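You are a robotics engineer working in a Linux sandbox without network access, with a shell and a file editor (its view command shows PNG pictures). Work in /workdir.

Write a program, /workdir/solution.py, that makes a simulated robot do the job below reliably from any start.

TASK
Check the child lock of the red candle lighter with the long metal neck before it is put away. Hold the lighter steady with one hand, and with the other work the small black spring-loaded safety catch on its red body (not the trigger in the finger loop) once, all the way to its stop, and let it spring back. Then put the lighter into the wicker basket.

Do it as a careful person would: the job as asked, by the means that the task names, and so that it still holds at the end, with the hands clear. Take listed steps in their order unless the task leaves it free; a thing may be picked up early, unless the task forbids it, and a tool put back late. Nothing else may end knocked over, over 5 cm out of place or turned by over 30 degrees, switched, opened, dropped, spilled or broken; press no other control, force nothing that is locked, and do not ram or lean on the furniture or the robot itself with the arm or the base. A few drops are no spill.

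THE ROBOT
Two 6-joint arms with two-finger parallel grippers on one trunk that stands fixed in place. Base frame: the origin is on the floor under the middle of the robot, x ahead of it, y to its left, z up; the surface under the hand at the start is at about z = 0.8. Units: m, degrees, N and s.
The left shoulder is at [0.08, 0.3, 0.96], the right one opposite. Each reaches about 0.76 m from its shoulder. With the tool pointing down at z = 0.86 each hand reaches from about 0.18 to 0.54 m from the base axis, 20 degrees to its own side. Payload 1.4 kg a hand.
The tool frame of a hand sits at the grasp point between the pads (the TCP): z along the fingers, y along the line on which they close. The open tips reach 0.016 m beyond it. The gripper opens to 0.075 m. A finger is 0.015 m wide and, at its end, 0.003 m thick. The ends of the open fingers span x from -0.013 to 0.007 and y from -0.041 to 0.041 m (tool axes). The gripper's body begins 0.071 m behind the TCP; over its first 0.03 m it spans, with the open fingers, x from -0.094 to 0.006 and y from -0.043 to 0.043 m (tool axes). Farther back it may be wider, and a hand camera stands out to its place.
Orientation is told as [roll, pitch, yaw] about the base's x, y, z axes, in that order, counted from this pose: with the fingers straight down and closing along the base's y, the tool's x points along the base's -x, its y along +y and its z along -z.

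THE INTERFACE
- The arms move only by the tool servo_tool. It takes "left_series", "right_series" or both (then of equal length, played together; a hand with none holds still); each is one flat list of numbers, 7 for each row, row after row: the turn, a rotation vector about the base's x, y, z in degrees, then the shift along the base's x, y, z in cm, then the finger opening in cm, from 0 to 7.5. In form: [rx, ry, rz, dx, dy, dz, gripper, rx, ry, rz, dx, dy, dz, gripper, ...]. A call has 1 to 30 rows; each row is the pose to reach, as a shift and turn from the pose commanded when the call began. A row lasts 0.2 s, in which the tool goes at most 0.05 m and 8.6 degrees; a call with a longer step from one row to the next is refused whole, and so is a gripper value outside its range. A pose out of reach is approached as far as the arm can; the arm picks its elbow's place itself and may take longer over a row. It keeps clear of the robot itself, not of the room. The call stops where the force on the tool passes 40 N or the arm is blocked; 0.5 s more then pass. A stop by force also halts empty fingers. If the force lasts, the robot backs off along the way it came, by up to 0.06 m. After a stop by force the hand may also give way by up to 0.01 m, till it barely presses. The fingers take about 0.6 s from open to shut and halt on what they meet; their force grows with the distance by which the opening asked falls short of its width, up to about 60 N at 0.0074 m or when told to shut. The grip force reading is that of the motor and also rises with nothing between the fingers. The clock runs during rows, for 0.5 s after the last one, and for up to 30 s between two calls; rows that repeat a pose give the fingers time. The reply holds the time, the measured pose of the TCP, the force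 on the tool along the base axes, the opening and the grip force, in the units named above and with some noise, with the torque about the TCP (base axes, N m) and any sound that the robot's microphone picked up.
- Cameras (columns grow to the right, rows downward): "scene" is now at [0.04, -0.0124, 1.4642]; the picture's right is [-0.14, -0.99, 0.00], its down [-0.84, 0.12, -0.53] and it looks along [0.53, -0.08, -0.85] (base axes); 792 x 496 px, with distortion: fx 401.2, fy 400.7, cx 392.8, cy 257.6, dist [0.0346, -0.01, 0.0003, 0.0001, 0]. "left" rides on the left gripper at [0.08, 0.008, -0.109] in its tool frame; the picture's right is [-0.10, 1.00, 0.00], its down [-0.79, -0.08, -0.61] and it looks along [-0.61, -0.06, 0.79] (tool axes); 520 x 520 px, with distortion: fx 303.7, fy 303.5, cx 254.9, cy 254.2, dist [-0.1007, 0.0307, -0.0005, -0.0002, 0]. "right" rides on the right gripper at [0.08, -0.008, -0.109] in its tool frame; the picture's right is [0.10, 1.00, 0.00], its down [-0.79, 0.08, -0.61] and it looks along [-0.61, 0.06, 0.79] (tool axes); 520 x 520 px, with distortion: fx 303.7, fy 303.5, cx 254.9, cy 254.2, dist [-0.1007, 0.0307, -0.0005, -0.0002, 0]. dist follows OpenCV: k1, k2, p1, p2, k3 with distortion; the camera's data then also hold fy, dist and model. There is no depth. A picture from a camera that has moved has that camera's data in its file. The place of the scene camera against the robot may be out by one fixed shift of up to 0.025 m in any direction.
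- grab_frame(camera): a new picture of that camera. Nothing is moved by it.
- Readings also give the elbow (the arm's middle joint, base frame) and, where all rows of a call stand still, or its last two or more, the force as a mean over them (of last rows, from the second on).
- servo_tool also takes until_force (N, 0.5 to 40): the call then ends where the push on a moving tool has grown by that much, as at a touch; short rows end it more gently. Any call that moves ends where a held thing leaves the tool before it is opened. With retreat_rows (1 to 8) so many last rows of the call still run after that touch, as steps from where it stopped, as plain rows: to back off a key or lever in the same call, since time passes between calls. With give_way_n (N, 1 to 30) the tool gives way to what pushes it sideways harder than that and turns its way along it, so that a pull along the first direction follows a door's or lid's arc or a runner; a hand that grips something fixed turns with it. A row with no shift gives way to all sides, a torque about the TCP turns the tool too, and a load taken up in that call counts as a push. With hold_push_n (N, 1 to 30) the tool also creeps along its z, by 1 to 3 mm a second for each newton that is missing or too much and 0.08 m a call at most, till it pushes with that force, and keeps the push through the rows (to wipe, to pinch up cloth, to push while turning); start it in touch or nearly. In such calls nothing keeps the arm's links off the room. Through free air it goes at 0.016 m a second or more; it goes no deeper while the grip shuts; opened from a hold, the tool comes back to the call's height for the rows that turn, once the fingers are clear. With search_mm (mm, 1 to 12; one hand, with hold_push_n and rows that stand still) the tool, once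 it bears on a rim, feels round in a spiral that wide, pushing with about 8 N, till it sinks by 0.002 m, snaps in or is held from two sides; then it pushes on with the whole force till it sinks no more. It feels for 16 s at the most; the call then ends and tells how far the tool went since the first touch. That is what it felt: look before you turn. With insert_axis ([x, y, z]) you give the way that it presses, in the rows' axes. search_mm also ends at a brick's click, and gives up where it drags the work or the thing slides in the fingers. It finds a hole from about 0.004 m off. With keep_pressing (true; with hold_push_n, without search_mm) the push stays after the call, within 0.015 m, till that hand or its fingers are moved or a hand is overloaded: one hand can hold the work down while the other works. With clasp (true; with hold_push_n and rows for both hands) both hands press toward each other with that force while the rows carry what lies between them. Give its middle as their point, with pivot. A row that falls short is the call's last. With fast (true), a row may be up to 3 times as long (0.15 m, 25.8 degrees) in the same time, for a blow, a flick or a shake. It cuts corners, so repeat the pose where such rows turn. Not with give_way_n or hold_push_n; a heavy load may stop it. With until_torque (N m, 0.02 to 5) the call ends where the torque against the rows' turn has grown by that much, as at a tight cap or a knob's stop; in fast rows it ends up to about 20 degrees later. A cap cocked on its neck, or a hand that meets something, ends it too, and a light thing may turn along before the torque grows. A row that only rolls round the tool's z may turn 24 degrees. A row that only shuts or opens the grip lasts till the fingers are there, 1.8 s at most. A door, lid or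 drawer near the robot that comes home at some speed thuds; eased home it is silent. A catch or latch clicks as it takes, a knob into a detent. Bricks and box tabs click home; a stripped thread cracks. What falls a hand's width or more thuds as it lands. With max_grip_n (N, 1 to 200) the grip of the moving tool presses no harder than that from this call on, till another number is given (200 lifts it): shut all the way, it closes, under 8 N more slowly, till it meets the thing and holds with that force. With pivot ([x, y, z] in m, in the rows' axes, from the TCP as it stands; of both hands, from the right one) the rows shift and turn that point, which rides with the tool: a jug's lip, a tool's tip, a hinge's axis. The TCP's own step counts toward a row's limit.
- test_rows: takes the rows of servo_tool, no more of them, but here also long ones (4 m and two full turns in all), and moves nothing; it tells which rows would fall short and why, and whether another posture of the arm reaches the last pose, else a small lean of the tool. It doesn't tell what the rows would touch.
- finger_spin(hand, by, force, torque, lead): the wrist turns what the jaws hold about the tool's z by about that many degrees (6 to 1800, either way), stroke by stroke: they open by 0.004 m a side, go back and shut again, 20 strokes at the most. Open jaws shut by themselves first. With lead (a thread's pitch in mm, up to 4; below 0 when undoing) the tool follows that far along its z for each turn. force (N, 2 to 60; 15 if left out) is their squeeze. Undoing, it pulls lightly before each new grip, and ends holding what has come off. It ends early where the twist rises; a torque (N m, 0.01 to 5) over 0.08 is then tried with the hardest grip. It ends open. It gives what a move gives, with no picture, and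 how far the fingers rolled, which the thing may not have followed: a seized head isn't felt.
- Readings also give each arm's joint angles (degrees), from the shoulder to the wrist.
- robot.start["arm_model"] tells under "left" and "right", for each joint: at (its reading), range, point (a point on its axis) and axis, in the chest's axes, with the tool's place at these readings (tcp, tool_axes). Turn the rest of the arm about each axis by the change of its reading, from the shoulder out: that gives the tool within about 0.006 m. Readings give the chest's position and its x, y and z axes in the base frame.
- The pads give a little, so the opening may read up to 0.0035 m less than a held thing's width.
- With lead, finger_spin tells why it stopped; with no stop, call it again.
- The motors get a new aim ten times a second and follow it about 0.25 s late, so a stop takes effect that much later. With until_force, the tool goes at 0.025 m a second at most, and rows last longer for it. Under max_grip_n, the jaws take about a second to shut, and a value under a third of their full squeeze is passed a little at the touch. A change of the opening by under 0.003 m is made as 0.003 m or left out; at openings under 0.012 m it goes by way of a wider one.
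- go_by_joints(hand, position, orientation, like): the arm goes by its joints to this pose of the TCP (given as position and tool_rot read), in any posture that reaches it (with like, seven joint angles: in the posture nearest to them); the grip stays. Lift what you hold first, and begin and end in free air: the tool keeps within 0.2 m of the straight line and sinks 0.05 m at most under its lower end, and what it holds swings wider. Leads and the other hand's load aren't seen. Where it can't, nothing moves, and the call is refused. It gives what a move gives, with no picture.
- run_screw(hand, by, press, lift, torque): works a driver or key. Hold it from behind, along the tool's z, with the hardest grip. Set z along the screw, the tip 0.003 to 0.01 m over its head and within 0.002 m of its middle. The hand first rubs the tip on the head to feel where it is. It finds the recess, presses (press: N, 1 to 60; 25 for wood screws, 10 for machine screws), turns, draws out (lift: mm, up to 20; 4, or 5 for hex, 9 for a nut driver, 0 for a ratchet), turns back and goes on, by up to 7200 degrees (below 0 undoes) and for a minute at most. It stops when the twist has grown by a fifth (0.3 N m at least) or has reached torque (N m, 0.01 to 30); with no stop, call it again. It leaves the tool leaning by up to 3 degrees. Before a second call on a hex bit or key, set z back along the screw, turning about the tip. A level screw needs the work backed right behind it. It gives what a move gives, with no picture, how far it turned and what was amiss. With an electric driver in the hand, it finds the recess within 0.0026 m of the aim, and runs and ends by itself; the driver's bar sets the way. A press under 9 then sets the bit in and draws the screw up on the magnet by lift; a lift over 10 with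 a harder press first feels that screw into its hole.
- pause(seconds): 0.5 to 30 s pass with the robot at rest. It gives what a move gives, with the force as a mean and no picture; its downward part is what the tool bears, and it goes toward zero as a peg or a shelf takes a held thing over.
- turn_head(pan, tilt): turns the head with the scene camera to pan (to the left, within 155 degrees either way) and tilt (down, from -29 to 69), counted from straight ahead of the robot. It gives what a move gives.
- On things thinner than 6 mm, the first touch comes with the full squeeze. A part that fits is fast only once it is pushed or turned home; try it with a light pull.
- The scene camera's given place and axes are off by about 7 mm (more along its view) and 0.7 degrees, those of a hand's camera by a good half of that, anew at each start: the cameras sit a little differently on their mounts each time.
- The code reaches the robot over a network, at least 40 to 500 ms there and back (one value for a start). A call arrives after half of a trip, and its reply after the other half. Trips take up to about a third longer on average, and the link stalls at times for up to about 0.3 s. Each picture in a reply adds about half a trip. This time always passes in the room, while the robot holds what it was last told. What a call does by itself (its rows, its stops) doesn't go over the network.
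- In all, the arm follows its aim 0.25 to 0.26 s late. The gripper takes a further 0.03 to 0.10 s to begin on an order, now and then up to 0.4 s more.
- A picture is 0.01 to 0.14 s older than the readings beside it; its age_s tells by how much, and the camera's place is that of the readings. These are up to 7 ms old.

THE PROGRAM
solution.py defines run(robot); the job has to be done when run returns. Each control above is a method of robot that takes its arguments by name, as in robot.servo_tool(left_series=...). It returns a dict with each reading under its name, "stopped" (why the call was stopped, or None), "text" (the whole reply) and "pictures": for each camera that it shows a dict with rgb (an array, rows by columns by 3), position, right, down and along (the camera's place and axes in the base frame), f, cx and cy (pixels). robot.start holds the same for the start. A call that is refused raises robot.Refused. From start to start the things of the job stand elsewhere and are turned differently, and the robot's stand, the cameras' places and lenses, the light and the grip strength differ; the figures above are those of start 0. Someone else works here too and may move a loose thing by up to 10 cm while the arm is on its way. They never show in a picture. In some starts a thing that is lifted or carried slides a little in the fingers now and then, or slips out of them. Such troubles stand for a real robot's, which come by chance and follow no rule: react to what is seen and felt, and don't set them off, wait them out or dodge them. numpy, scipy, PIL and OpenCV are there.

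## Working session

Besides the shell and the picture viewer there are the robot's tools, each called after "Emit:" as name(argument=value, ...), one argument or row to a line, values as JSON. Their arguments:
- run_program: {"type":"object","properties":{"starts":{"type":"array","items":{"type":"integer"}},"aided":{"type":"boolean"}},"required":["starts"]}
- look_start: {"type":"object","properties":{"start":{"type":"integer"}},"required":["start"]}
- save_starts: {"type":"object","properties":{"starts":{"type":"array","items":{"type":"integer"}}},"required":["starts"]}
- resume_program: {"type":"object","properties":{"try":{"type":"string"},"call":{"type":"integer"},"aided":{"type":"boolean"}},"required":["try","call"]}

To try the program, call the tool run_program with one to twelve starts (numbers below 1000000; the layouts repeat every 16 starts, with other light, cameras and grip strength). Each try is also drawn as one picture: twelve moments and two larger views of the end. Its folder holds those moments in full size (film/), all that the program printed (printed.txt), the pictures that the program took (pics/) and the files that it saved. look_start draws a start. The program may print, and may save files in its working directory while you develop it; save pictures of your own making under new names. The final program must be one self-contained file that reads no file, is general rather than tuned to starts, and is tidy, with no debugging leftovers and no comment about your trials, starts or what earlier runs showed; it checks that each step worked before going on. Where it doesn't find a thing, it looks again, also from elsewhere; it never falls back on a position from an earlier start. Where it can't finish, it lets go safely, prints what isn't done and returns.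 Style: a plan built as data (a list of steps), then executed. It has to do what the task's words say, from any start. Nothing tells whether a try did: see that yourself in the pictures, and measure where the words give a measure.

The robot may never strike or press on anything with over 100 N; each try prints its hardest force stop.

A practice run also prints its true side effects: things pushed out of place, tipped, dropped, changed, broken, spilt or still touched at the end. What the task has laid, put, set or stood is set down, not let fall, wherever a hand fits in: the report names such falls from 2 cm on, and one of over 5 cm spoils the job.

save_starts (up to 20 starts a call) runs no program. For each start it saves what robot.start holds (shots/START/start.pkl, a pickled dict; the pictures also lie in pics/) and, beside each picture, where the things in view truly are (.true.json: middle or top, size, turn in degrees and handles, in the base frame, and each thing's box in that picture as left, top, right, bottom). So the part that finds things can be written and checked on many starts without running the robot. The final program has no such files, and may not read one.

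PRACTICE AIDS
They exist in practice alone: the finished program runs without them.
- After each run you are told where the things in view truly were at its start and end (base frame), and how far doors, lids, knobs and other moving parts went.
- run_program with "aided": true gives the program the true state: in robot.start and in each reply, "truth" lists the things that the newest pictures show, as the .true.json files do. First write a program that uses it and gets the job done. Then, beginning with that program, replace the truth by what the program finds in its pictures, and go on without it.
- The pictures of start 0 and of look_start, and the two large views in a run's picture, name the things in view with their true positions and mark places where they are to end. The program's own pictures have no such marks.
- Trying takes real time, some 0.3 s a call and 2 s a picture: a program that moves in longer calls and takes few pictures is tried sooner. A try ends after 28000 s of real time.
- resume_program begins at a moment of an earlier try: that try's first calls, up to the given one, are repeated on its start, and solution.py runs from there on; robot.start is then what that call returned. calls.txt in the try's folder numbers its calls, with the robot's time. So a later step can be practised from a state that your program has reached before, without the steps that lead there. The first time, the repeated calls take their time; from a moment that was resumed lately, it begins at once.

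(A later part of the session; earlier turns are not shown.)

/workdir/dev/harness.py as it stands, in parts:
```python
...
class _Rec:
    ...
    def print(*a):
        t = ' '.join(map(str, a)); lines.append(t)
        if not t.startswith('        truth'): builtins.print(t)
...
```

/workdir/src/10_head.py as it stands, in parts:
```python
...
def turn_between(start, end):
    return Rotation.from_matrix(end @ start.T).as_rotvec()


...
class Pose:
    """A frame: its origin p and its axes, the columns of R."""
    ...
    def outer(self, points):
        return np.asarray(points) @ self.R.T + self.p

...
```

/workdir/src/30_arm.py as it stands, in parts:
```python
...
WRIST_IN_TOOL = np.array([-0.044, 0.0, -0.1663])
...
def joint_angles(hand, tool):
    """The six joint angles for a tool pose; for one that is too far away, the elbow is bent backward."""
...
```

View /workdir/runs/024_start212/film.png

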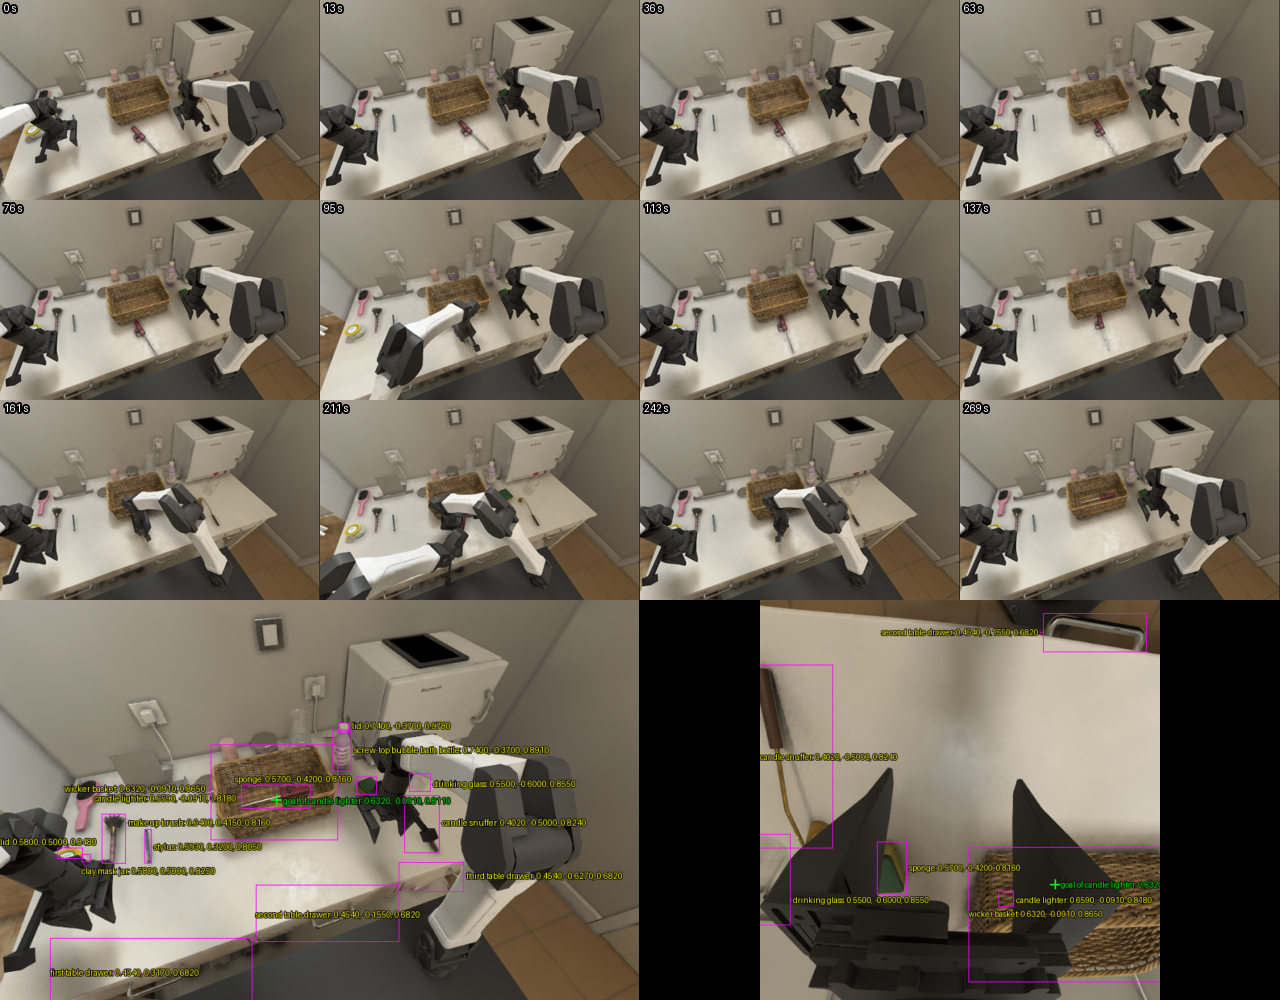

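```bash
cd /workdir && cat dev/lg.py; python dev/lg.py runs/024_start212 22 31; python - <<'E'
import pickle
s,log=pickle.load(open('/workdir/runs/024_start212/log.pkl','rb'))
for i in (24,26,27,28,37,89,112,121):
    print(i+1,log[i][0][0],log[i][1]['text'][:900].replace('\n',' | '));print()
E
```

```text
exec(open('/workdir/dev/core.py').read())
run=sys.argv[1]; st,log=pickle.load(open(run+'/log.pkl','rb'))
for k in range(int(sys.argv[2]),int(sys.argv[3])+1):
    (n,kw),r=log[k-1]
    if n=='servo_tool':
        h='left' if 'left_series' in kw else 'right'; rows=np.reshape(kw[h+'_series'],(-1,7))
        print(k,h,len(rows),rows[-1].round(1),{a:b for a,b in kw.items() if 'series' not in a},'t',r['time_s'],r[h+'_position'],r[h+'_tool_rot'],'F',r[h+'_wrist_force'],'gap',r[h+'_finger_gap'],r[h+'_finger_force'],r['stopped'] or '')
22 right 11 [  5.9 -34.1  13.1  -2.7  25.5  -5.8   4. ] {} t 40.5 [0.3026, -0.0735, 0.8725] [3.3, -36.8, 14.2] F [0.5, -0.1, -0.2] gap 0.0404 0.0 
24 right 4 [-1.1 -0.4 -0.4 -5.4 -1.3 -3.4  4. ] {} t 43.0 [0.2519, -0.0864, 0.8379] [2.0, -37.1, 14.3] F [2.6, 2.7, 0.5] gap 0.0404 0.0 
26 right 2 [-0.1  0.8  0.2 -0.6  0.1  0.2  4. ] {} t 44.4 [0.246, -0.0869, 0.8375] [1.6, -36.3, 14.6] F [1.0, -0.7, -2.0] gap 0.0404 0.1 
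28 right 6 [-0.1  0.2 -0.1  0.2  0.4 -2.4  4. ] {} t 46.0 [0.2503, -0.0802, 0.8321] [2.6, -37.1, 14.0] F [0.4, -1.1, 1.8] gap 0.0404 0.1 
29 right 4 [-1.1  0.8 -0.1 -0.2 -0.2 -1.   4. ] {} t 46.8 [0.2499, -0.0806, 0.8313] [2.5, -37.0, 14.0] F [1.1, 0.3, 1.8] gap 0.0404 0.1 
30 right 2 [-1.   0.7  0.2  0.3 -0.8  5.   4. ] {} t 47.9 [0.2502, -0.0909, 0.875] [0.9, -35.5, 14.9] F [-1.4, -2.1, -3.3] gap 0.0404 0.1 
31 right 10 [ -5.3  34.1 -13.8   8.  -23.9   5.5   4. ] {} t 50.9 [0.3292, -0.3288, 0.9352] [0.2, -1.5, 1.0] F [-6.2, 1.4, -2.0] gap 0.0404 0.1 
25 grab_frame taken

27 grab_frame taken

28 servo_tool time_s: 46.0 | left_position: [0.333, 0.3312, 0.9254] | left_tool_rot: [0.6, 0.3, 0.5] | left_wrist_force: [2.0, 0.5, 0.0] | left_moment: [0.04, 0.0, 0.04] | left_finger_gap: 0.04 | left_finger_force: 0.0 | left_joint angles: [-5.3, 11.6, 0.0, 104.3, 64.3, 90.6, -4.8] | left_elbow: [0.1329, 0.3071, 1.219] | right_position: [0.2503, -0.0802, 0.8321] | right_tool_rot: [2.6, -37.1, 14.0] | right_wrist_force: [0.4, -1.1, 1.8] | right_moment: [-0.05, -0.01, -0.02] | right_finger_gap: 0.0404 | right_finger_force: 0.1 | right_joint angles: [56.7, -2.2, 0.0, 147.9, 3.5, 112.1, 35.8] | right_elbow: [0.0659, -0.292, 1.224] | right hand out of reach, approached as far as the arm can: row 3 (row 3: the arm would meet the robot's body; short by 0.005 m and 0.0 degrees) | right joints allow a turn about the tool's z of: [80.0, -80.0] | chest position: [0.0001, -0.0001, 0.9601] | chest axes: [[1.0, 0.0, 0.0], [0.0, 1.0, 0.0], [0.0, 0.0, 1.0]

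29 servo_tool time_s: 46.8 | left_position: [0.333, 0.3312, 0.9254] | left_tool_rot: [0.6, 0.3, 0.5] | left_wrist_force: [1.4, -0.5, -0.5] | left_moment: [0.03, 0.06, -0.01] | left_finger_gap: 0.04 | left_finger_force: 0.0 | left_joint angles: [-5.3, 11.6, 0.0, 104.3, 64.3, 90.6, -4.8] | left_elbow: [0.1329, 0.3071, 1.219] | right_position: [0.2499, -0.0806, 0.8313] | right_tool_rot: [2.5, -37.0, 14.0] | right_wrist_force: [1.1, 0.3, 1.8] | right_moment: [-0.07, 0.01, 0.01] | right_finger_gap: 0.0404 | right_finger_force: 0.1 | right_joint angles: [56.8, -2.1, 0.0, 148.1, 3.4, 112.1, 35.8] | right_elbow: [0.066, -0.291, 1.2241] | right hand out of reach, approached as far as the arm can: row 1 (row 1: the arm would meet the robot's body; short by 0.005 m and 1.0 degrees) | right joints allow a turn about the tool's z of: [80.0, -80.0] | chest position: [0.0001, -0.0001, 0.9601] | chest axes: [[1.0, 0.0, 0.0], [0.0, 1.0, 0.0], [0.0, 0.0, 1.0

38 servo_tool time_s: 59.6 | left_position: [0.3329, 0.3312, 0.9254] | left_tool_rot: [0.6, 0.3, 0.5] | left_wrist_force: [1.8, 0.9, -0.1] | left_moment: [0.09, 0.01, 0.01] | left_finger_gap: 0.04 | left_finger_force: 0.2 | left_joint angles: [-5.3, 11.5, 0.0, 104.4, 64.3, 90.6, -4.8] | left_elbow: [0.1329, 0.3071, 1.219] | right_position: [0.2499, -0.0841, 0.8317] | right_tool_rot: [3.0, -37.0, 14.0] | right_wrist_force: [0.9, -1.0, 1.0] | right_moment: [-0.04, 0.05, 0.04] | right_finger_gap: 0.0404 | right_finger_force: 0.0 | right_joint angles: [56.0, -3.0, 0.0, 149.0, 2.9, 111.3, 35.0] | right_elbow: [0.063, -0.295, 1.2241] | right hand out of reach, approached as far as the arm can: row 1 (row 1: the arm would meet the robot's body; short by 0.005 m and 0.0 degrees) | right joints allow a turn about the tool's z of: [80.0, -80.0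] | chest position: [0.0001, -0.0001, 0.9601] | chest axes: [[1.0, 0.0, 0.0], [0.0, 1.0, 0.0], [0.0, 0.0, 1.0

90 servo_tool time_s: 146.9 | left_position: [0.289, -0.0679, 0.826] | left_tool_rot: [-2.0, -33.8, 1.1] | left_wrist_force: [-2.0, 5.3, 1.0] | left_moment: [-0.05, 0.01, -0.08] | left_finger_gap: 0.0404 | left_finger_force: 0.0 | left_joint angles: [64.5, 32.2, 0.0, 101.1, 29.3, 119.5, 60.4] | left_elbow: [0.129, 0.155, 1.1829] | left hand out of reach, approached as far as the arm can: row 1 (row 1: the arm would meet the robot's body; short by 0.005 m and 0.0 degrees) | right_position: [0.3325, -0.3262, 0.9351] | right_tool_rot: [1.3, -2.5, 1.1] | right_wrist_force: [3.6, 0.0, 0.3] | right_moment: [-0.05, -0.03, -0.05] | right_finger_gap: 0.0404 | right_finger_force: 0.0 | right_joint angles: [-5.4, 8.6, 0.0, 105.3, 63.8, 88.4, -6.5] | right_elbow: [0.1189, -0.3059, 1.2213] | left joints allow a turn about the tool's z of: [140.0, -50.0] | chest position: [0.0001, -0.0001, 0.9601] | chest axes: [[1.0, 0.0, 0.0], [0.0, 1.0, 0.0], [0.0, 0.

113 servo_tool time_s: 184.1 | left_position: [0.3324, 0.329, 0.9322] | left_tool_rot: [-1.7, 2.1, 1.4] | left_wrist_force: [2.5, 1.0, 0.1] | left_moment: [0.06, -0.07, 0.0] | left_finger_gap: 0.0404 | left_finger_force: 0.0 | left_joint angles: [-6.2, 13.0, 0.0, 101.4, 67.9, 88.5, -4.8] | left_elbow: [0.139, 0.3091, 1.217] | right_position: [0.2868, 0.0001, 0.8321] | right_tool_rot: [5.5, -35.9, -25.2] | right_wrist_force: [0.6, -0.1, 2.3] | right_moment: [-0.02, 0.05, -0.04] | right_finger_gap: 0.0404 | right_finger_force: 0.1 | right_joint angles: [62.2, 24.3, 0.0, 112.0, 35.0, 125.3, 82.8] | right_elbow: [0.1199, -0.1858, 1.201] | right hand out of reach, approached as far as the arm can: row 1 (row 1: the arm would meet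 the robot's body; short by 0.006 m and 0.0 degrees) | right joints allow a turn about the tool's z of: [30.0, 0.0] | chest position: [0.0001, -0.0001, 0.9601] | chest axes: [[1.0, 0.0, 0.0], [0.0, 1.0, 0.0], [0.0, 0.0, 1

122 servo_tool time_s: 197.9 | left_position: [0.2936, -0.012, 0.8243] | left_tool_rot: [-2.8, -34.4, -21.0] | left_wrist_force: [0.2, -0.3, 2.5] | left_moment: [0.06, 0.02, 0.05] | left_finger_gap: 0.0404 | left_finger_force: 0.1 | left_joint angles: [57.2, 18.8, 0.0, 124.3, 6.5, 107.1, 30.7] | left_elbow: [0.117, 0.2118, 1.2103] | left hand out of reach, approached as far as the arm can: row 1 (row 1: the arm would meet the robot's body; short by 0.005 m and 0.0 degrees) | right_position: [0.3308, -0.3273, 0.9334] | right_tool_rot: [1.1, -0.3, 1.1] | right_wrist_force: [2.5, 0.1, 0.1] | right_moment: [-0.04, -0.01, -0.03] | right_finger_gap: 0.0404 | right_finger_force: 0.1 | right_joint angles: [-5.4, 10.2, 0.0, 104.0, 65.6, 88.9, -6.5] | right_elbow: [0.1271, -0.3061, 1.22] | left joints allow a turn about the tool's z of: [130.0, 0.0] | chest position: [0.0001, -0.0001, 0.9601] | chest axes: [[1.0, 0.0, 0.0], [0.0, 1.0, 0.0], [0.0, 0.0,
```

```bash
cd /workdir && ls dev runs | head -120; grep -ln test_rows dev/* 2>/dev/null; cat dev/core.py; python - <<'E'
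import pickle
s,log=pickle.load(open('/workdir/runs/024_start212/log.pkl','rb'))
print(s.keys()); print(s['text'][:1500])
E
```

```text
dev:
a.png
a1.py
after.txt
b.png
b0.py
b1.py
b2.py
before.txt
build.sh
cam.py
core.py
e1.py
ed.py
g1.py
g2.py
g3.py
harness.py
k1.py
kin.py
l1.py
last.sh
lg.py
lib0.py
lib1.py
lib2.py
m0.png
m1.png
m2.png
m3.png
mkprobe.py
mont.py
old1
old2
old3
old4
old5
p1.py
p2.py
p3.py
p4.py
p5.py
p6.py
p7.py
p8.py
pv.py
t1.py
t10.py
t11.py
t2.py
t3.py
t4.py
t5.py
t6.py
t7.py
t8.py
t9.py

runs:
002_start0
003_start0
004_start0
004_start13
005_start0
006_start0
007_start0
008_start0
009_start0
010_start0
010_start3
010_start6
010_start7
011_start6
012_start6
013_start0
013_start1
013_start2
013_start4
014_start0
014_start1
014_start2
014_start4
015_start0
015_start1
015_start4
015_start5
016_start10
016_start11
016_start5
016_start7
016_start8
016_start9
017_start12
017_start13
017_start14
017_start15
017_start22
017_start9
018_start32
018_start33
018_start34
018_start35
018_start36
018_start38
018_start48
018_start49
019_start33
020_start33
021_start64
021_start65
021_start68
021_start72
021_start74
021_start77
021_start78
021_start81
022_start113
022_start80
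022_start81
022_start85
import glob,pickle,json,time,sys
for _f in sorted(glob.glob('/workdir/src/[1-8]*.py')): exec(compile(open(_f).read(),_f,'exec'))
def toolof(d,h): return Pose(np.array(d[h+'_position']),Rotation.from_euler('xyz',d[h+'_tool_rot'],degrees=True).as_matrix()@np.diag([-1.,1,-1]))
def shot(i): return pickle.load(open(f'/workdir/shots/{i}/start.pkl','rb')),{o['name']:o for o in json.load(open(f'/workdir/shots/{i}/pics/000_scene.true.json'))['things']}
def truepose(o): 
    P=Pose.level(*o['centre'][:2],0.8105,np.radians(o['yaw'])); return Pose(P.outer([-0.017,0.0135,0]),P.R)
def tile(T,cols):
    H=max(i.shape[0] for i in T); W=max(i.shape[1] for i in T)
    T=[np.pad(t,((0,H-t.shape[0]),(0,W-t.shape[1]),(0,0))) for t in T]
    while len(T)%cols: T.append(np.zeros_like(T[0]))
    return np.vstack([np.hstack(T[i:i+cols]) for i in range(0,len(T),cols)])
np.set_printoptions(precision=4,suppress=True,linewidth=200)
def logpics(run):
    st,log=pickle.load(open(run+'/log.pkl','rb')); last=dict(st); out=[]
    for tag,r in log:
        last={**last,**r}
        for n,c in r.get('pictures',{}).items(): out.append((n,c,last))
    return st,out
def overlay(red,S,pivot,scale=3,slide=0.0,pad=25):
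    v=red.view; Tn=turn(S.twist); o=S.pose.inner(pivot+Tn@(v.pose.p-pivot))
    box=np.array(list(itertools.product((-0.11, 0.01), (-0.045, 0.02), (-0.01, 0.02))))
    uv=v.project(pivot+(S.pose.outer(box)-pivot)@Tn); lo=np.clip(uv.min(0)-pad,0,None).astype(int); hi=np.minimum(uv.max(0)+pad,v.rgb.shape[1::-1]).astype(int)
    im=cv2.resize(v.rgb[lo[1]:hi[1],lo[0]:hi[0],::-1].astype(np.uint8),None,fx=scale,fy=scale,interpolation=cv2.INTER_CUBIC)
    yy,xx=np.mgrid[:im.shape[0],:im.shape[1]]; px=np.stack([(xx+.5)/scale-.5+lo[0],(yy+.5)/scale-.5+lo[1]],-1).reshape(-1,2)
    r=v.rays(px)@Tn.T@S.pose.R
    c=CATCH_CENTRE+[slide,0,0]
    for f,cen,sp,col in ((red_parts_distance,np.zeros(3),0.011,(0,255,0)),(lambda q:box_distance(q-c,CATCH_HALF,CATCH_ROUNDING),c,0.004,(0,255,255))):
        m=(nearest_approach(f,o,r,cen,sp)<0).reshape(xx.shape); im[m^ndimage.binary_erosion(m)]=col
    h=cv2.resize(red.hidden[lo[1]:hi[1],lo[0]:hi[0]].astype(np.uint8),None,fx=scale,fy=scale,interpolation=0)>0; im[h^ndimage.binary_erosion(h)]=(255,128,0)
    p,b=red.outline(np.ones_like(red.mask))
    for q,bb in zip(p,b):
        x,y=np.round((q-lo+.5)*scale-.5).astype(int)
        if 0<=x<im.shape[1] and 0<=y<im.shape[0]: im[y,x]=(255,0,0) if bb>0.8 else (255,255,255)
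    return im
dict_keys(['stopped', 'text', 'time_s', 'left_position', 'left_tool_rot', 'left_wrist_force', 'left_moment', 'left_finger_gap', 'left_finger_force', 'left_joint angles', 'left_elbow', 'right_position', 'right_tool_rot', 'right_wrist_force', 'right_moment', 'right_finger_gap', 'right_finger_force', 'right_joint angles', 'right_elbow', 'chest position', 'chest axes', 'head pan, tilt', 'pictures', 'arm_model'])
time_s: 0.0
left_position: [0.397, 0.2977, 0.8857]
left_tool_rot: [-0.3, 0.0, -0.5]
left_wrist_force: [-1.0, -0.5, -0.4]
left_moment: [0.01, -0.01, -0.02]
left_finger_gap: 0.0752
left_finger_force: 0.1
left_joint angles: [0.3, 26.7, 0.0, 93.2, 60.1, 89.7, -0.3]
left_elbow: [0.1992, 0.299, 1.1962]
right_position: [0.307, -0.302, 0.8845]
right_tool_rot: [-0.2, -0.4, 0.0]
right_wrist_force: [0.4, 0.4, -0.7]
right_moment: [-0.03, 0.02, -0.04]
right_finger_gap: 0.0752
right_finger_force: 0.1
right_joint angles: [-0.3, 7.9, 0.0, 118.3, 53.4, 90.2, -0.3]
right_elbow: [0.116, -0.3002, 1.2209]
chest position: [0.0001, -0.0001, 0.9601]
chest axes: [[1.0, 0.0, 0.0], [0.0, 1.0, 0.0], [0.0, 0.0, 1.0]]
head pan, tilt: [-18.4, 51.2]
```

```bash
cd /workdir && cat src/10_head.py > solution.py && cat >> solution.py <<'E'
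import pickle
def run(robot):
    out=[]
    for hand in ('right',):
        p0=np.array(robot.start[hand+'_position']); R0=Rotation.from_euler('xyz',robot.start[hand+'_tool_rot'],degrees=True).as_matrix()
        for pitch,yaw,y in ((-35,0,-0.08),(-35,14,-0.08),(-35,-25,0.0),(-35,0,-0.16),(-35,40,-0.05),(-20,0,-0.08),(0,0,-0.08),(0,0,0.0)):
            R=Rotation.from_euler('xyz',[0,pitch,yaw],degrees=True).as_matrix(); rv=np.degrees(turn_between(R0,R))
            for z in (0.78,0.80,0.82,0.84,0.86,0.88,0.92):
                xs=np.arange(0.40,0.11,-0.01)[:29]
                rows=[[*rv,*(100*(np.array([x,y,z])-p0)),4.0] for x in xs]
                try: r=robot.test_rows(**{hand+'_series':np.ravel(rows).tolist()})['text']
                except robot.Refused as e: r='REF '+str(e)
                out.append((hand,pitch,yaw,y,z,xs,r))
    pickle.dump(out,open('probe.pkl','wb'))
    print(out[2][-1][:1500])
E
```

```text
(no output)
```

Emit:
run_program(
  starts=[4],
  aided=true,
)

```text
start 4: the program ran to its end; ended at 8 s after 56 calls; force stops 0; side effects: none; picture: runs/025_start4/film.png
truly, at the start (base frame, m): candle lighter middle [0.329, -0.053, 0.81], turned -153.0 degrees; lighter safety button middle [0.379, -0.042, 0.823], slid to -0.0 (shut 0.0, open 0.012); wicker basket middle [0.594, -0.089, 0.865], turned -88.0 degrees; first table drawer middle [0.454, 0.317, 0.682], slid to 0.0 (shut 0.0, open 0.34); stylus middle [0.593, 0.32, 0.805], turned 8.0 degrees; candle snuffer middle [0.402, -0.5, 0.824], turned 0.0 degrees; lid middle [0.58, 0.5, 0.848], turned -80.0 degrees; clay mask jar middle [0.58, 0.5, 0.825], turned -80.0 degrees; second table drawer middle [0.454, -0.155, 0.682], slid to 0.0 (shut 0.0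, open 0.34); sponge middle [0.57, -0.42, 0.816]; lighter trigger middle [0.37, -0.021, 0.81], slid to -0.0 (shut 0.0, open 0.008); makeup brush middle [0.64, 0.415, 0.816], turned 4.0 degrees; drinking glass middle [0.55, -0.6, 0.855], turned 0.0 degrees; third table drawer middle [0.454, -0.627, 0.682], slid to 0.0 (shut 0.0, open 0.34); screw-top bubble bath bottle middle [0.74, -0.37, 0.891], turned -90.0 degrees; candle lid middle [0.8, 0.13, 0.806], turned 0.0 degrees
truly, at the end (base frame, m): candle lighter middle [0.329, -0.053, 0.81], turned -153.0 degrees; lighter safety button middle [0.379, -0.042, 0.823], slid to -0.0 (shut 0.0, open 0.012); wicker basket middle [0.594, -0.089, 0.865], turned -88.0 degrees; first table drawer middle [0.454, 0.317, 0.682], slid to 0.0 (shut 0.0, open 0.34); stylus middle [0.593, 0.32, 0.805], turned 8.0 degrees; candle snuffer middle [0.402, -0.5, 0.824], turned 0.0 degrees; lid middle [0.58, 0.5, 0.848], turned -80.0 degrees; clay mask jar middle [0.58, 0.5, 0.825], turned -80.0 degrees; second table drawer middle [0.454, -0.155, 0.682], slid to 0.0 (shut 0.0, open 0.34); sponge middle [0.57, -0.42, 0.816]; lighter trigger middle [0.37, -0.021, 0.81], slid to -0.0 (shut 0.0, open 0.008); makeup brush middle [0.64, 0.415, 0.816], turned 4.0 degrees; drinking glass middle [0.55, -0.6, 0.855], turned 0.0 degrees; third table drawer middle [0.454, -0.627, 0.682], slid to 0.0 (shut 0.0, open 0.34); screw-top bubble bath bottle middle [0.74, -0.37, 0.891], turned -90.0 degrees; candle lid middle [0.8, 0.13, 0.806], turned 0.0 degrees
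truly, parts that move: lighter safety button slides from 0 (shut) to 12 (open) mm: -0 at the start, -0 to -0 on the way, -0 at the end; first table drawer slides from 0 (shut) to 340 (open) mm: 0 at the start, 0 to 0 on the way, 0 at the end; second table drawer slides from 0 (shut) to 340 (open) mm: 0 at the start, 0 to 0 on the way, 0 at the end; lighter trigger slides from 0 (shut) to 8 (open) mm: -0 at the start, -0 to -0 on the way, -0 at the end; third table drawer slides from 0 (shut) to 340 (open) mm: 0 at the start, 0 to 0 on the way, 0 at the end
right hand would fall short: row 11, 12, 13, 14, 15, 16, 17, 18, 19, 20, 21, 22, 23, 24, 25, 26, 27, 28, 29 (row 11: the arm would meet the robot's body; short by 0.006 m and 0.0 degrees; no clear posture reaches the last pose from here)
```

```bash
cd /workdir && python - <<'E'
import pickle,re
exec(open('dev/core.py').read())
for hand,pitch,yaw,y,z,xs,r in pickle.load(open('runs/025_start4/probe.pkl','rb')):
    m=re.search(r'\(row (\d+): ([^;]*);',r)
    if m:
        x=xs[int(m[1])-1]; T=Pose(np.array([x,y,z]),Rotation.from_euler('xyz',[0,pitch,yaw],degrees=True).as_matrix()@np.diag([-1.,1,-1]))
        print(pitch,yaw,y,z,'x %.2f'%x,m[2],'cam',T.outer([0.08,-0.008,-0.109]).round(3),'wrist',T.outer(WRIST_IN_TOOL).round(3),np.degrees(joint_angles(hand,T)).round())
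    else: print(pitch,yaw,y,z,r[:80])
E
```

```text
-35 0 -0.08 0.78 x 0.31 the arm would meet the robot's body cam [ 0.182 -0.088  0.823] wrist [ 0.251 -0.08   0.941] [ 49.  19. 137.  -1. 116.  43.]
-35 0 -0.08 0.8 x 0.31 the arm would meet the robot's body cam [ 0.182 -0.088  0.843] wrist [ 0.251 -0.08   0.961] [ 49.  15. 136.   4. 116.  43.]
-35 0 -0.08 0.82 x 0.30 the arm would meet the robot's body cam [ 0.172 -0.088  0.863] wrist [ 0.241 -0.08   0.981] [ 51.  11. 136.  10. 116.  45.]
-35 0 -0.08 0.84 x 0.18 the arm would meet the robot's body cam [ 0.052 -0.088  0.883] wrist [ 0.121 -0.08   1.001] [ 75.  -2. 142.  29. 124.  71.]
-35 0 -0.08 0.86 x 0.16 the arm would meet the robot's body cam [ 0.032 -0.088  0.903] wrist [ 0.101 -0.08   1.021] [ 80.  -5. 139.  38. 124.  77.]
-35 0 -0.08 0.88 every row is in reach
-35 0 -0.08 0.92 every row is in reach
-35 14 -0.08 0.78 x 0.31 the arm would meet the robot's body cam [ 0.188 -0.119  0.823] wrist [ 0.252 -0.094  0.941] [ 47.  17. 141.  -9. 108.  28.]
-35 14 -0.08 0.8 x 0.31 the arm would meet the robot's body cam [ 0.188 -0.119  0.843] wrist [ 0.252 -0.094  0.961] [ 47.  13. 140.  -4. 108.  28.]
-35 14 -0.08 0.82 x 0.29 the arm would meet the robot's body cam [ 0.168 -0.119  0.863] wrist [ 0.232 -0.094  0.981] [ 50.   7. 141.   2. 110.  31.]
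-35 14 -0.08 0.84 x 0.19 the arm would meet the robot's body cam [ 0.068 -0.119  0.883] wrist [ 0.132 -0.094  1.001] [ 71.  -7. 147.  18. 119.  51.]
-35 14 -0.08 0.86 x 0.17 the arm would meet the robot's body cam [ 0.048 -0.119  0.903] wrist [ 0.112 -0.094  1.021] [ 76. -11. 145.  27. 120.  57.]
-35 14 -0.08 0.88 every row is in reach
-35 14 -0.08 0.92 every row is in reach
-35 -25 0.0 0.78 x 0.30 the arm would meet the robot's body cam [0.181 0.047 0.823] wrist [0.246 0.025 0.941] [ 60.  36. 107.  34. 125.  84.]
-35 -25 0.0 0.8 x 0.30 the arm would meet the robot's body cam [0.181 0.047 0.843] wrist [0.246 0.025 0.961] [ 60.  33. 106.  38. 125.  84.]
-35 -25 0.0 0.82 x 0.28 the arm would meet the robot's body cam [0.161 0.047 0.863] wrist [0.226 0.025 0.981] [ 63.  29. 107.  43. 125.  87.]
-35 -25 0.0 0.84 x 0.20 the arm would meet the robot's body cam [0.081 0.047 0.883] wrist [0.146 0.025 1.001] [ 75.  24. 110.  53. 124. 102.]
-35 -25 0.0 0.86 x 0.18 the arm would meet the robot's body cam [0.061 0.047 0.903] wrist [0.126 0.025 1.021] [ 78.  22. 108.  59. 124. 106.]
-35 -25 0.0 0.88 every row is in reach
-35 -25 0.0 0.92 every row is in reach
-35 0 -0.16 0.78 x 0.31 the arm would meet the robot's body cam [ 0.182 -0.168  0.823] wrist [ 0.251 -0.16   0.941] [ 36.  10. 152. -11. 110.  31.]
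-35 0 -0.16 0.8 x 0.31 the arm would meet the robot's body cam [ 0.182 -0.168  0.843] wrist [ 0.251 -0.16   0.961] [ 36.   5. 150.  -5. 110.  31.]
-35 0 -0.16 0.82 x 0.30 the arm would meet the robot's body cam [ 0.172 -0.168  0.863] wrist [ 0.241 -0.16   0.981] [ 38.  -1. 150.   2. 111.  32.]
-35 0 -0.16 0.84 x 0.18 the arm would meet the robot's body cam [ 0.052 -0.168  0.883] wrist [ 0.121 -0.16   1.001] [ 67. -23. 158.  30. 122.  62.]
-35 0 -0.16 0.86 x 0.16 the arm would meet the robot's body cam [ 0.032 -0.168  0.903] wrist [ 0.101 -0.16   1.021] [ 74. -27. 154.  41. 123.  70.]
-35 0 -0.16 0.88 every row is in reach
-35 0 -0.16 0.92 every row is in reach
-35 40 -0.05 0.78 x 0.27 the arm would meet the robot's body cam [ 0.177 -0.138  0.823] wrist [ 0.225 -0.088  0.941] [ 52.  15. 146. -15.  97.  10.]
-35 40 -0.05 0.8 x 0.27 the arm would meet the robot's body cam [ 0.177 -0.138  0.843] wrist [ 0.225 -0.088  0.961] [ 52.  11. 144.  -9.  97.  10.]
-35 40 -0.05 0.82 x 0.27 the arm would meet the robot's body cam [ 0.177 -0.138  0.863] wrist [ 0.225 -0.088  0.981] [ 52.   6. 143.  -4.  97.  10.]
-35 40 -0.05 0.84 x 0.20 the arm would meet the robot's body cam [ 0.107 -0.138  0.883] wrist [ 0.155 -0.088  1.001] [ 66.  -5. 148.   5. 105.  22.]
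-35 40 -0.05 0.86 x 0.19 the arm would meet the robot's body cam [ 0.097 -0.138  0.903] wrist [ 0.145 -0.088  1.021] [ 68.  -9. 146.  12. 106.  24.]
-35 40 -0.05 0.88 every row is in reach
-35 40 -0.05 0.92 every row is in reach
-20 0 -0.08 0.78 x 0.29 the arm would meet the robot's body cam [ 0.178 -0.088  0.855] wrist [ 0.274 -0.08   0.951] [ 46.  21. 129.  15. 104.  44.]
-20 0 -0.08 0.8 x 0.18 the arm would meet the robot's body cam [ 0.068 -0.088  0.875] wrist [ 0.164 -0.08   0.971] [ 65.   7. 141.  23. 108.  63.]
-20 0 -0.08 0.82 x 0.18 the arm would meet the robot's body cam [ 0.068 -0.088  0.895] wrist [ 0.164 -0.08   0.991] [ 65.   4. 139.  28. 108.  63.]
-20 0 -0.08 0.84 x 0.17 the arm would meet the robot's body cam [ 0.058 -0.088  0.915] wrist [ 0.154 -0.08   1.011] [ 67.  -0. 138.  35. 108.  65.]
-20 0 -0.08 0.86 x 0.16 the arm would meet the robot's body cam [ 0.048 -0.088  0.935] wrist [ 0.144 -0.08   1.031] [ 69.  -4. 135.  41. 109.  68.]
-20 0 -0.08 0.88 every row is in reach
-20 0 -0.08 0.92 every row is in reach
0 0 -0.08 0.78 x 0.16 the arm would meet the robot's body cam [ 0.08  -0.088  0.889] wrist [ 0.204 -0.08   0.946] [ 57.  17. 136.  27.  90.  57.]
0 0 -0.08 0.8 x 0.16 the arm would meet the robot's body cam [ 0.08  -0.088  0.909] wrist [ 0.204 -0.08   0.966] [ 57.  14. 134.  32.  90.  57.]
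0 0 -0.08 0.82 x 0.16 the arm would meet the robot's body cam [ 0.08  -0.088  0.929] wrist [ 0.204 -0.08   0.986] [ 57.  10. 133.  37.  90.  57.]
0 0 -0.08 0.84 x 0.16 the arm would meet the robot's body cam [ 0.08  -0.088  0.949] wrist [ 0.204 -0.08   1.006] [ 57.   7. 130.  42.  90.  57.]
0 0 -0.08 0.86 x 0.16 the arm would meet the robot's body cam [ 0.08  -0.088  0.969] wrist [ 0.204 -0.08   1.026] [ 57.   5. 128.  47.  90.  57.]
0 0 -0.08 0.88 every row is in reach
0 0 -0.08 0.92 every row is in reach
0 0 0.0 0.78 x 0.16 the arm would meet the robot's body cam [ 0.08  -0.008  0.889] wrist [0.204 0.    0.946] [ 64.  29. 118.  34.  90.  64.]
0 0 0.0 0.8 x 0.16 the arm would meet the robot's body cam [ 0.08  -0.008  0.909] wrist [0.204 0.    0.966] [ 64.  26. 116.  38.  90.  64.]
0 0 0.0 0.82 x 0.16 the arm would meet the robot's body cam [ 0.08  -0.008  0.929] wrist [0.204 0.    0.986] [ 64.  23. 115.  42.  90.  64.]
0 0 0.0 0.84 x 0.16 the arm would meet the robot's body cam [ 0.08  -0.008  0.949] wrist [0.204 0.    1.006] [ 64.  21. 113.  46.  90.  64.]
0 0 0.0 0.86 x 0.16 the arm would meet the robot's body cam [ 0.08  -0.008  0.969] wrist [0.204 0.    1.026] [ 64.  19. 111.  51.  90.  64.]
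0 0 0.0 0.88 every row is in reach
0 0 0.0 0.92 every row is in reach
```

```bash
cd /workdir && cat dev/p5.py; echo ------; cat dev/p8.py; echo -----; cat dev/ed.py; nproc; ls shots
```

```text
exec(open('/workdir/dev/core.py').read())
DBG_LEVEL=int(sys.argv[1]); SB=collections.Counter()
def setup(i):
    st,Tr=shot(i); b=Tr['wicker basket']; B=Pose.level(*b['centre'][:2],0.8,np.radians(b['yaw'])); L=truepose(Tr['candle lighter'])
    E=[o['centre'][0] for n,o in Tr.items() if 'drawer' in n][0]-0.207
    return {h:Room(h,np.zeros(3),np.zeros(3),B,E) for h in HANDS},L,E
def way(rooms,h,a,b,gap,other,load=None):
    o=HANDS[1-HANDS.index(h)]; r=replace(rooms[h],other_arm=rooms[o].spheres(other or park_pose(o),0.01)); t=time.time()
    try: w=find_way(r,a,b,gap,load)
    except Trouble as e: return f'FAIL {time.time()-t:.1f}s'
    s=r.passing_slacks(np.array([r.joints(p) for p in w]),gap,load)[0].min(0)
    x=''
    if load is not None: x=' rise@%.0f'%(1000*([(p@load).outer([-0.04,0,0])[0] for p in w if (p@load).p[2]>0.9]+[9])[0]-1000*r.table_edge)
    return f'n{len(w)} z{max(p.p[2] for p in w):.2f} {(s*1000).round().astype(int).tolist()}{x} {time.time()-t:.1f}s'
if __name__=='__main__':
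  for i in map(int,sys.argv[2:]) if len(sys.argv)>2 else range(16):
    rooms,L,E=setup(i)
    t=time.time(); c=plan_check(rooms,L,SB,False); s=f'{i} {c.hold.hand} slack {c.slack*1000:.0f}'
    if c.slack<0.018:
        c=plan_check(rooms,L,SB,True); k=plan_shift(rooms,L,c.lighter,SB); g=k.grasp
        s+=f' -> {c.hold.hand} {c.slack*1000:.0f} move {((c.lighter.p-L.p)[:2]*1000).round()} {np.degrees(wrap(c.lighter.yaw-L.yaw)):.0f} by {k.choice} x{g.p[0]*1000:.0f} z{g.R[:,2].round(2)}'
    t1=time.time(); L=c.lighter; k,rest=plan_carry(rooms,L,SB); t2=time.time(); g=k.grasp; h=k.hand
    print(s,'|',k.choice,'x%.0f'%(g.p[0]*1000),g.R[:,2].round(2),'t %.1f %.1f'%(t1-t,t2-t1))
    T=L@g; up,dn=plan_delivery(rooms[h],g.inverse(),rest)
    H=L@c.hold.grasp; P=(L@raised(c.pinch.grasp,HOVER)).shifted(-0.025*L.R[:,0])
    print('   hold',way(rooms,c.hold.hand,park_pose(c.hold.hand),(L@raised(c.hold.grasp,HOVER)).shifted(-0.055*L.R[:,0]),0.075,None),'pinch',way(rooms,c.pinch.hand,park_pose(c.pinch.hand),P,0.075,H))
    print('   carry',way(rooms,h,T.shifted(0.04*UP),up,0.008,None,g.inverse()),'deliv',(rooms[h].slacks([up.toward(dn,s) for s in np.linspace(0,1,9)],0.028,g.inverse()).min(0)*1000).round(),'back',way(rooms,h,up,park_pose(h),0.075,None))
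------
exec(open('/workdir/dev/p5.py').read().split("if __name__")[0])
from multiprocessing import Pool
def job(a):
    i,yaw,d,y=a
    rooms,L,E=setup(i); B=rooms['left'].basket
    P=Pose.level(0.3,B.p[1]+y,0.8105,np.radians(yaw)); P=P.shifted(-P.R[:,0]*0.017)
    while basket_clearance(B,placed(LIGHTER_SPHERES,P),1)>d: P=P.shifted([0.001,0,0])
    k=plan_carry(rooms,P,SB)
    if k is not None:
        g=k[0].grasp; s=grasp_slacks(rooms[k[0].hand],P,g).min(0)
        return '%s%+d %2.0f/%2.0f'%(k[0].hand[0],k[0].choice[2],min(s[0]*1000,99),min(s[1]*1000,99))
    try: plan_shift(rooms,P,P.shifted([-0.05,0,0]),SB); return '  shift  '
    except Trouble: return '  NONE   '
if __name__=='__main__':
  yaws=(0,45,75,90,105,135,180,-135,-105,-90,-75,-45)
  print('       ',' '.join('%9d'%y for y in yaws))
  with Pool(8) as p:
    for i in (0,2,7,14):
        for d in (0.001,0.02):
            print('%2d %4.0f'%(i,d*1000),' '.join(p.map(job,[(i,y,d,0.0) for y in yaws])))
-----
def sub(p, old, new, count=1):
    p='/workdir/src/'+p; s=open(p).read(); assert old in s, (p, old); open(p,'w').write(s.replace(old,new) if count==0 else s.replace(old,new,count))
def between(p, a, b, new):
    p='/workdir/src/'+p; s=open(p).read(); i=s.index(a); j=s.index(b,i) if b else len(s); open(p,'w').write(s[:i]+new+s[j:])
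2
0
1
10
11
12
13
14
15
2
3
4
5
6
7
8
9
```

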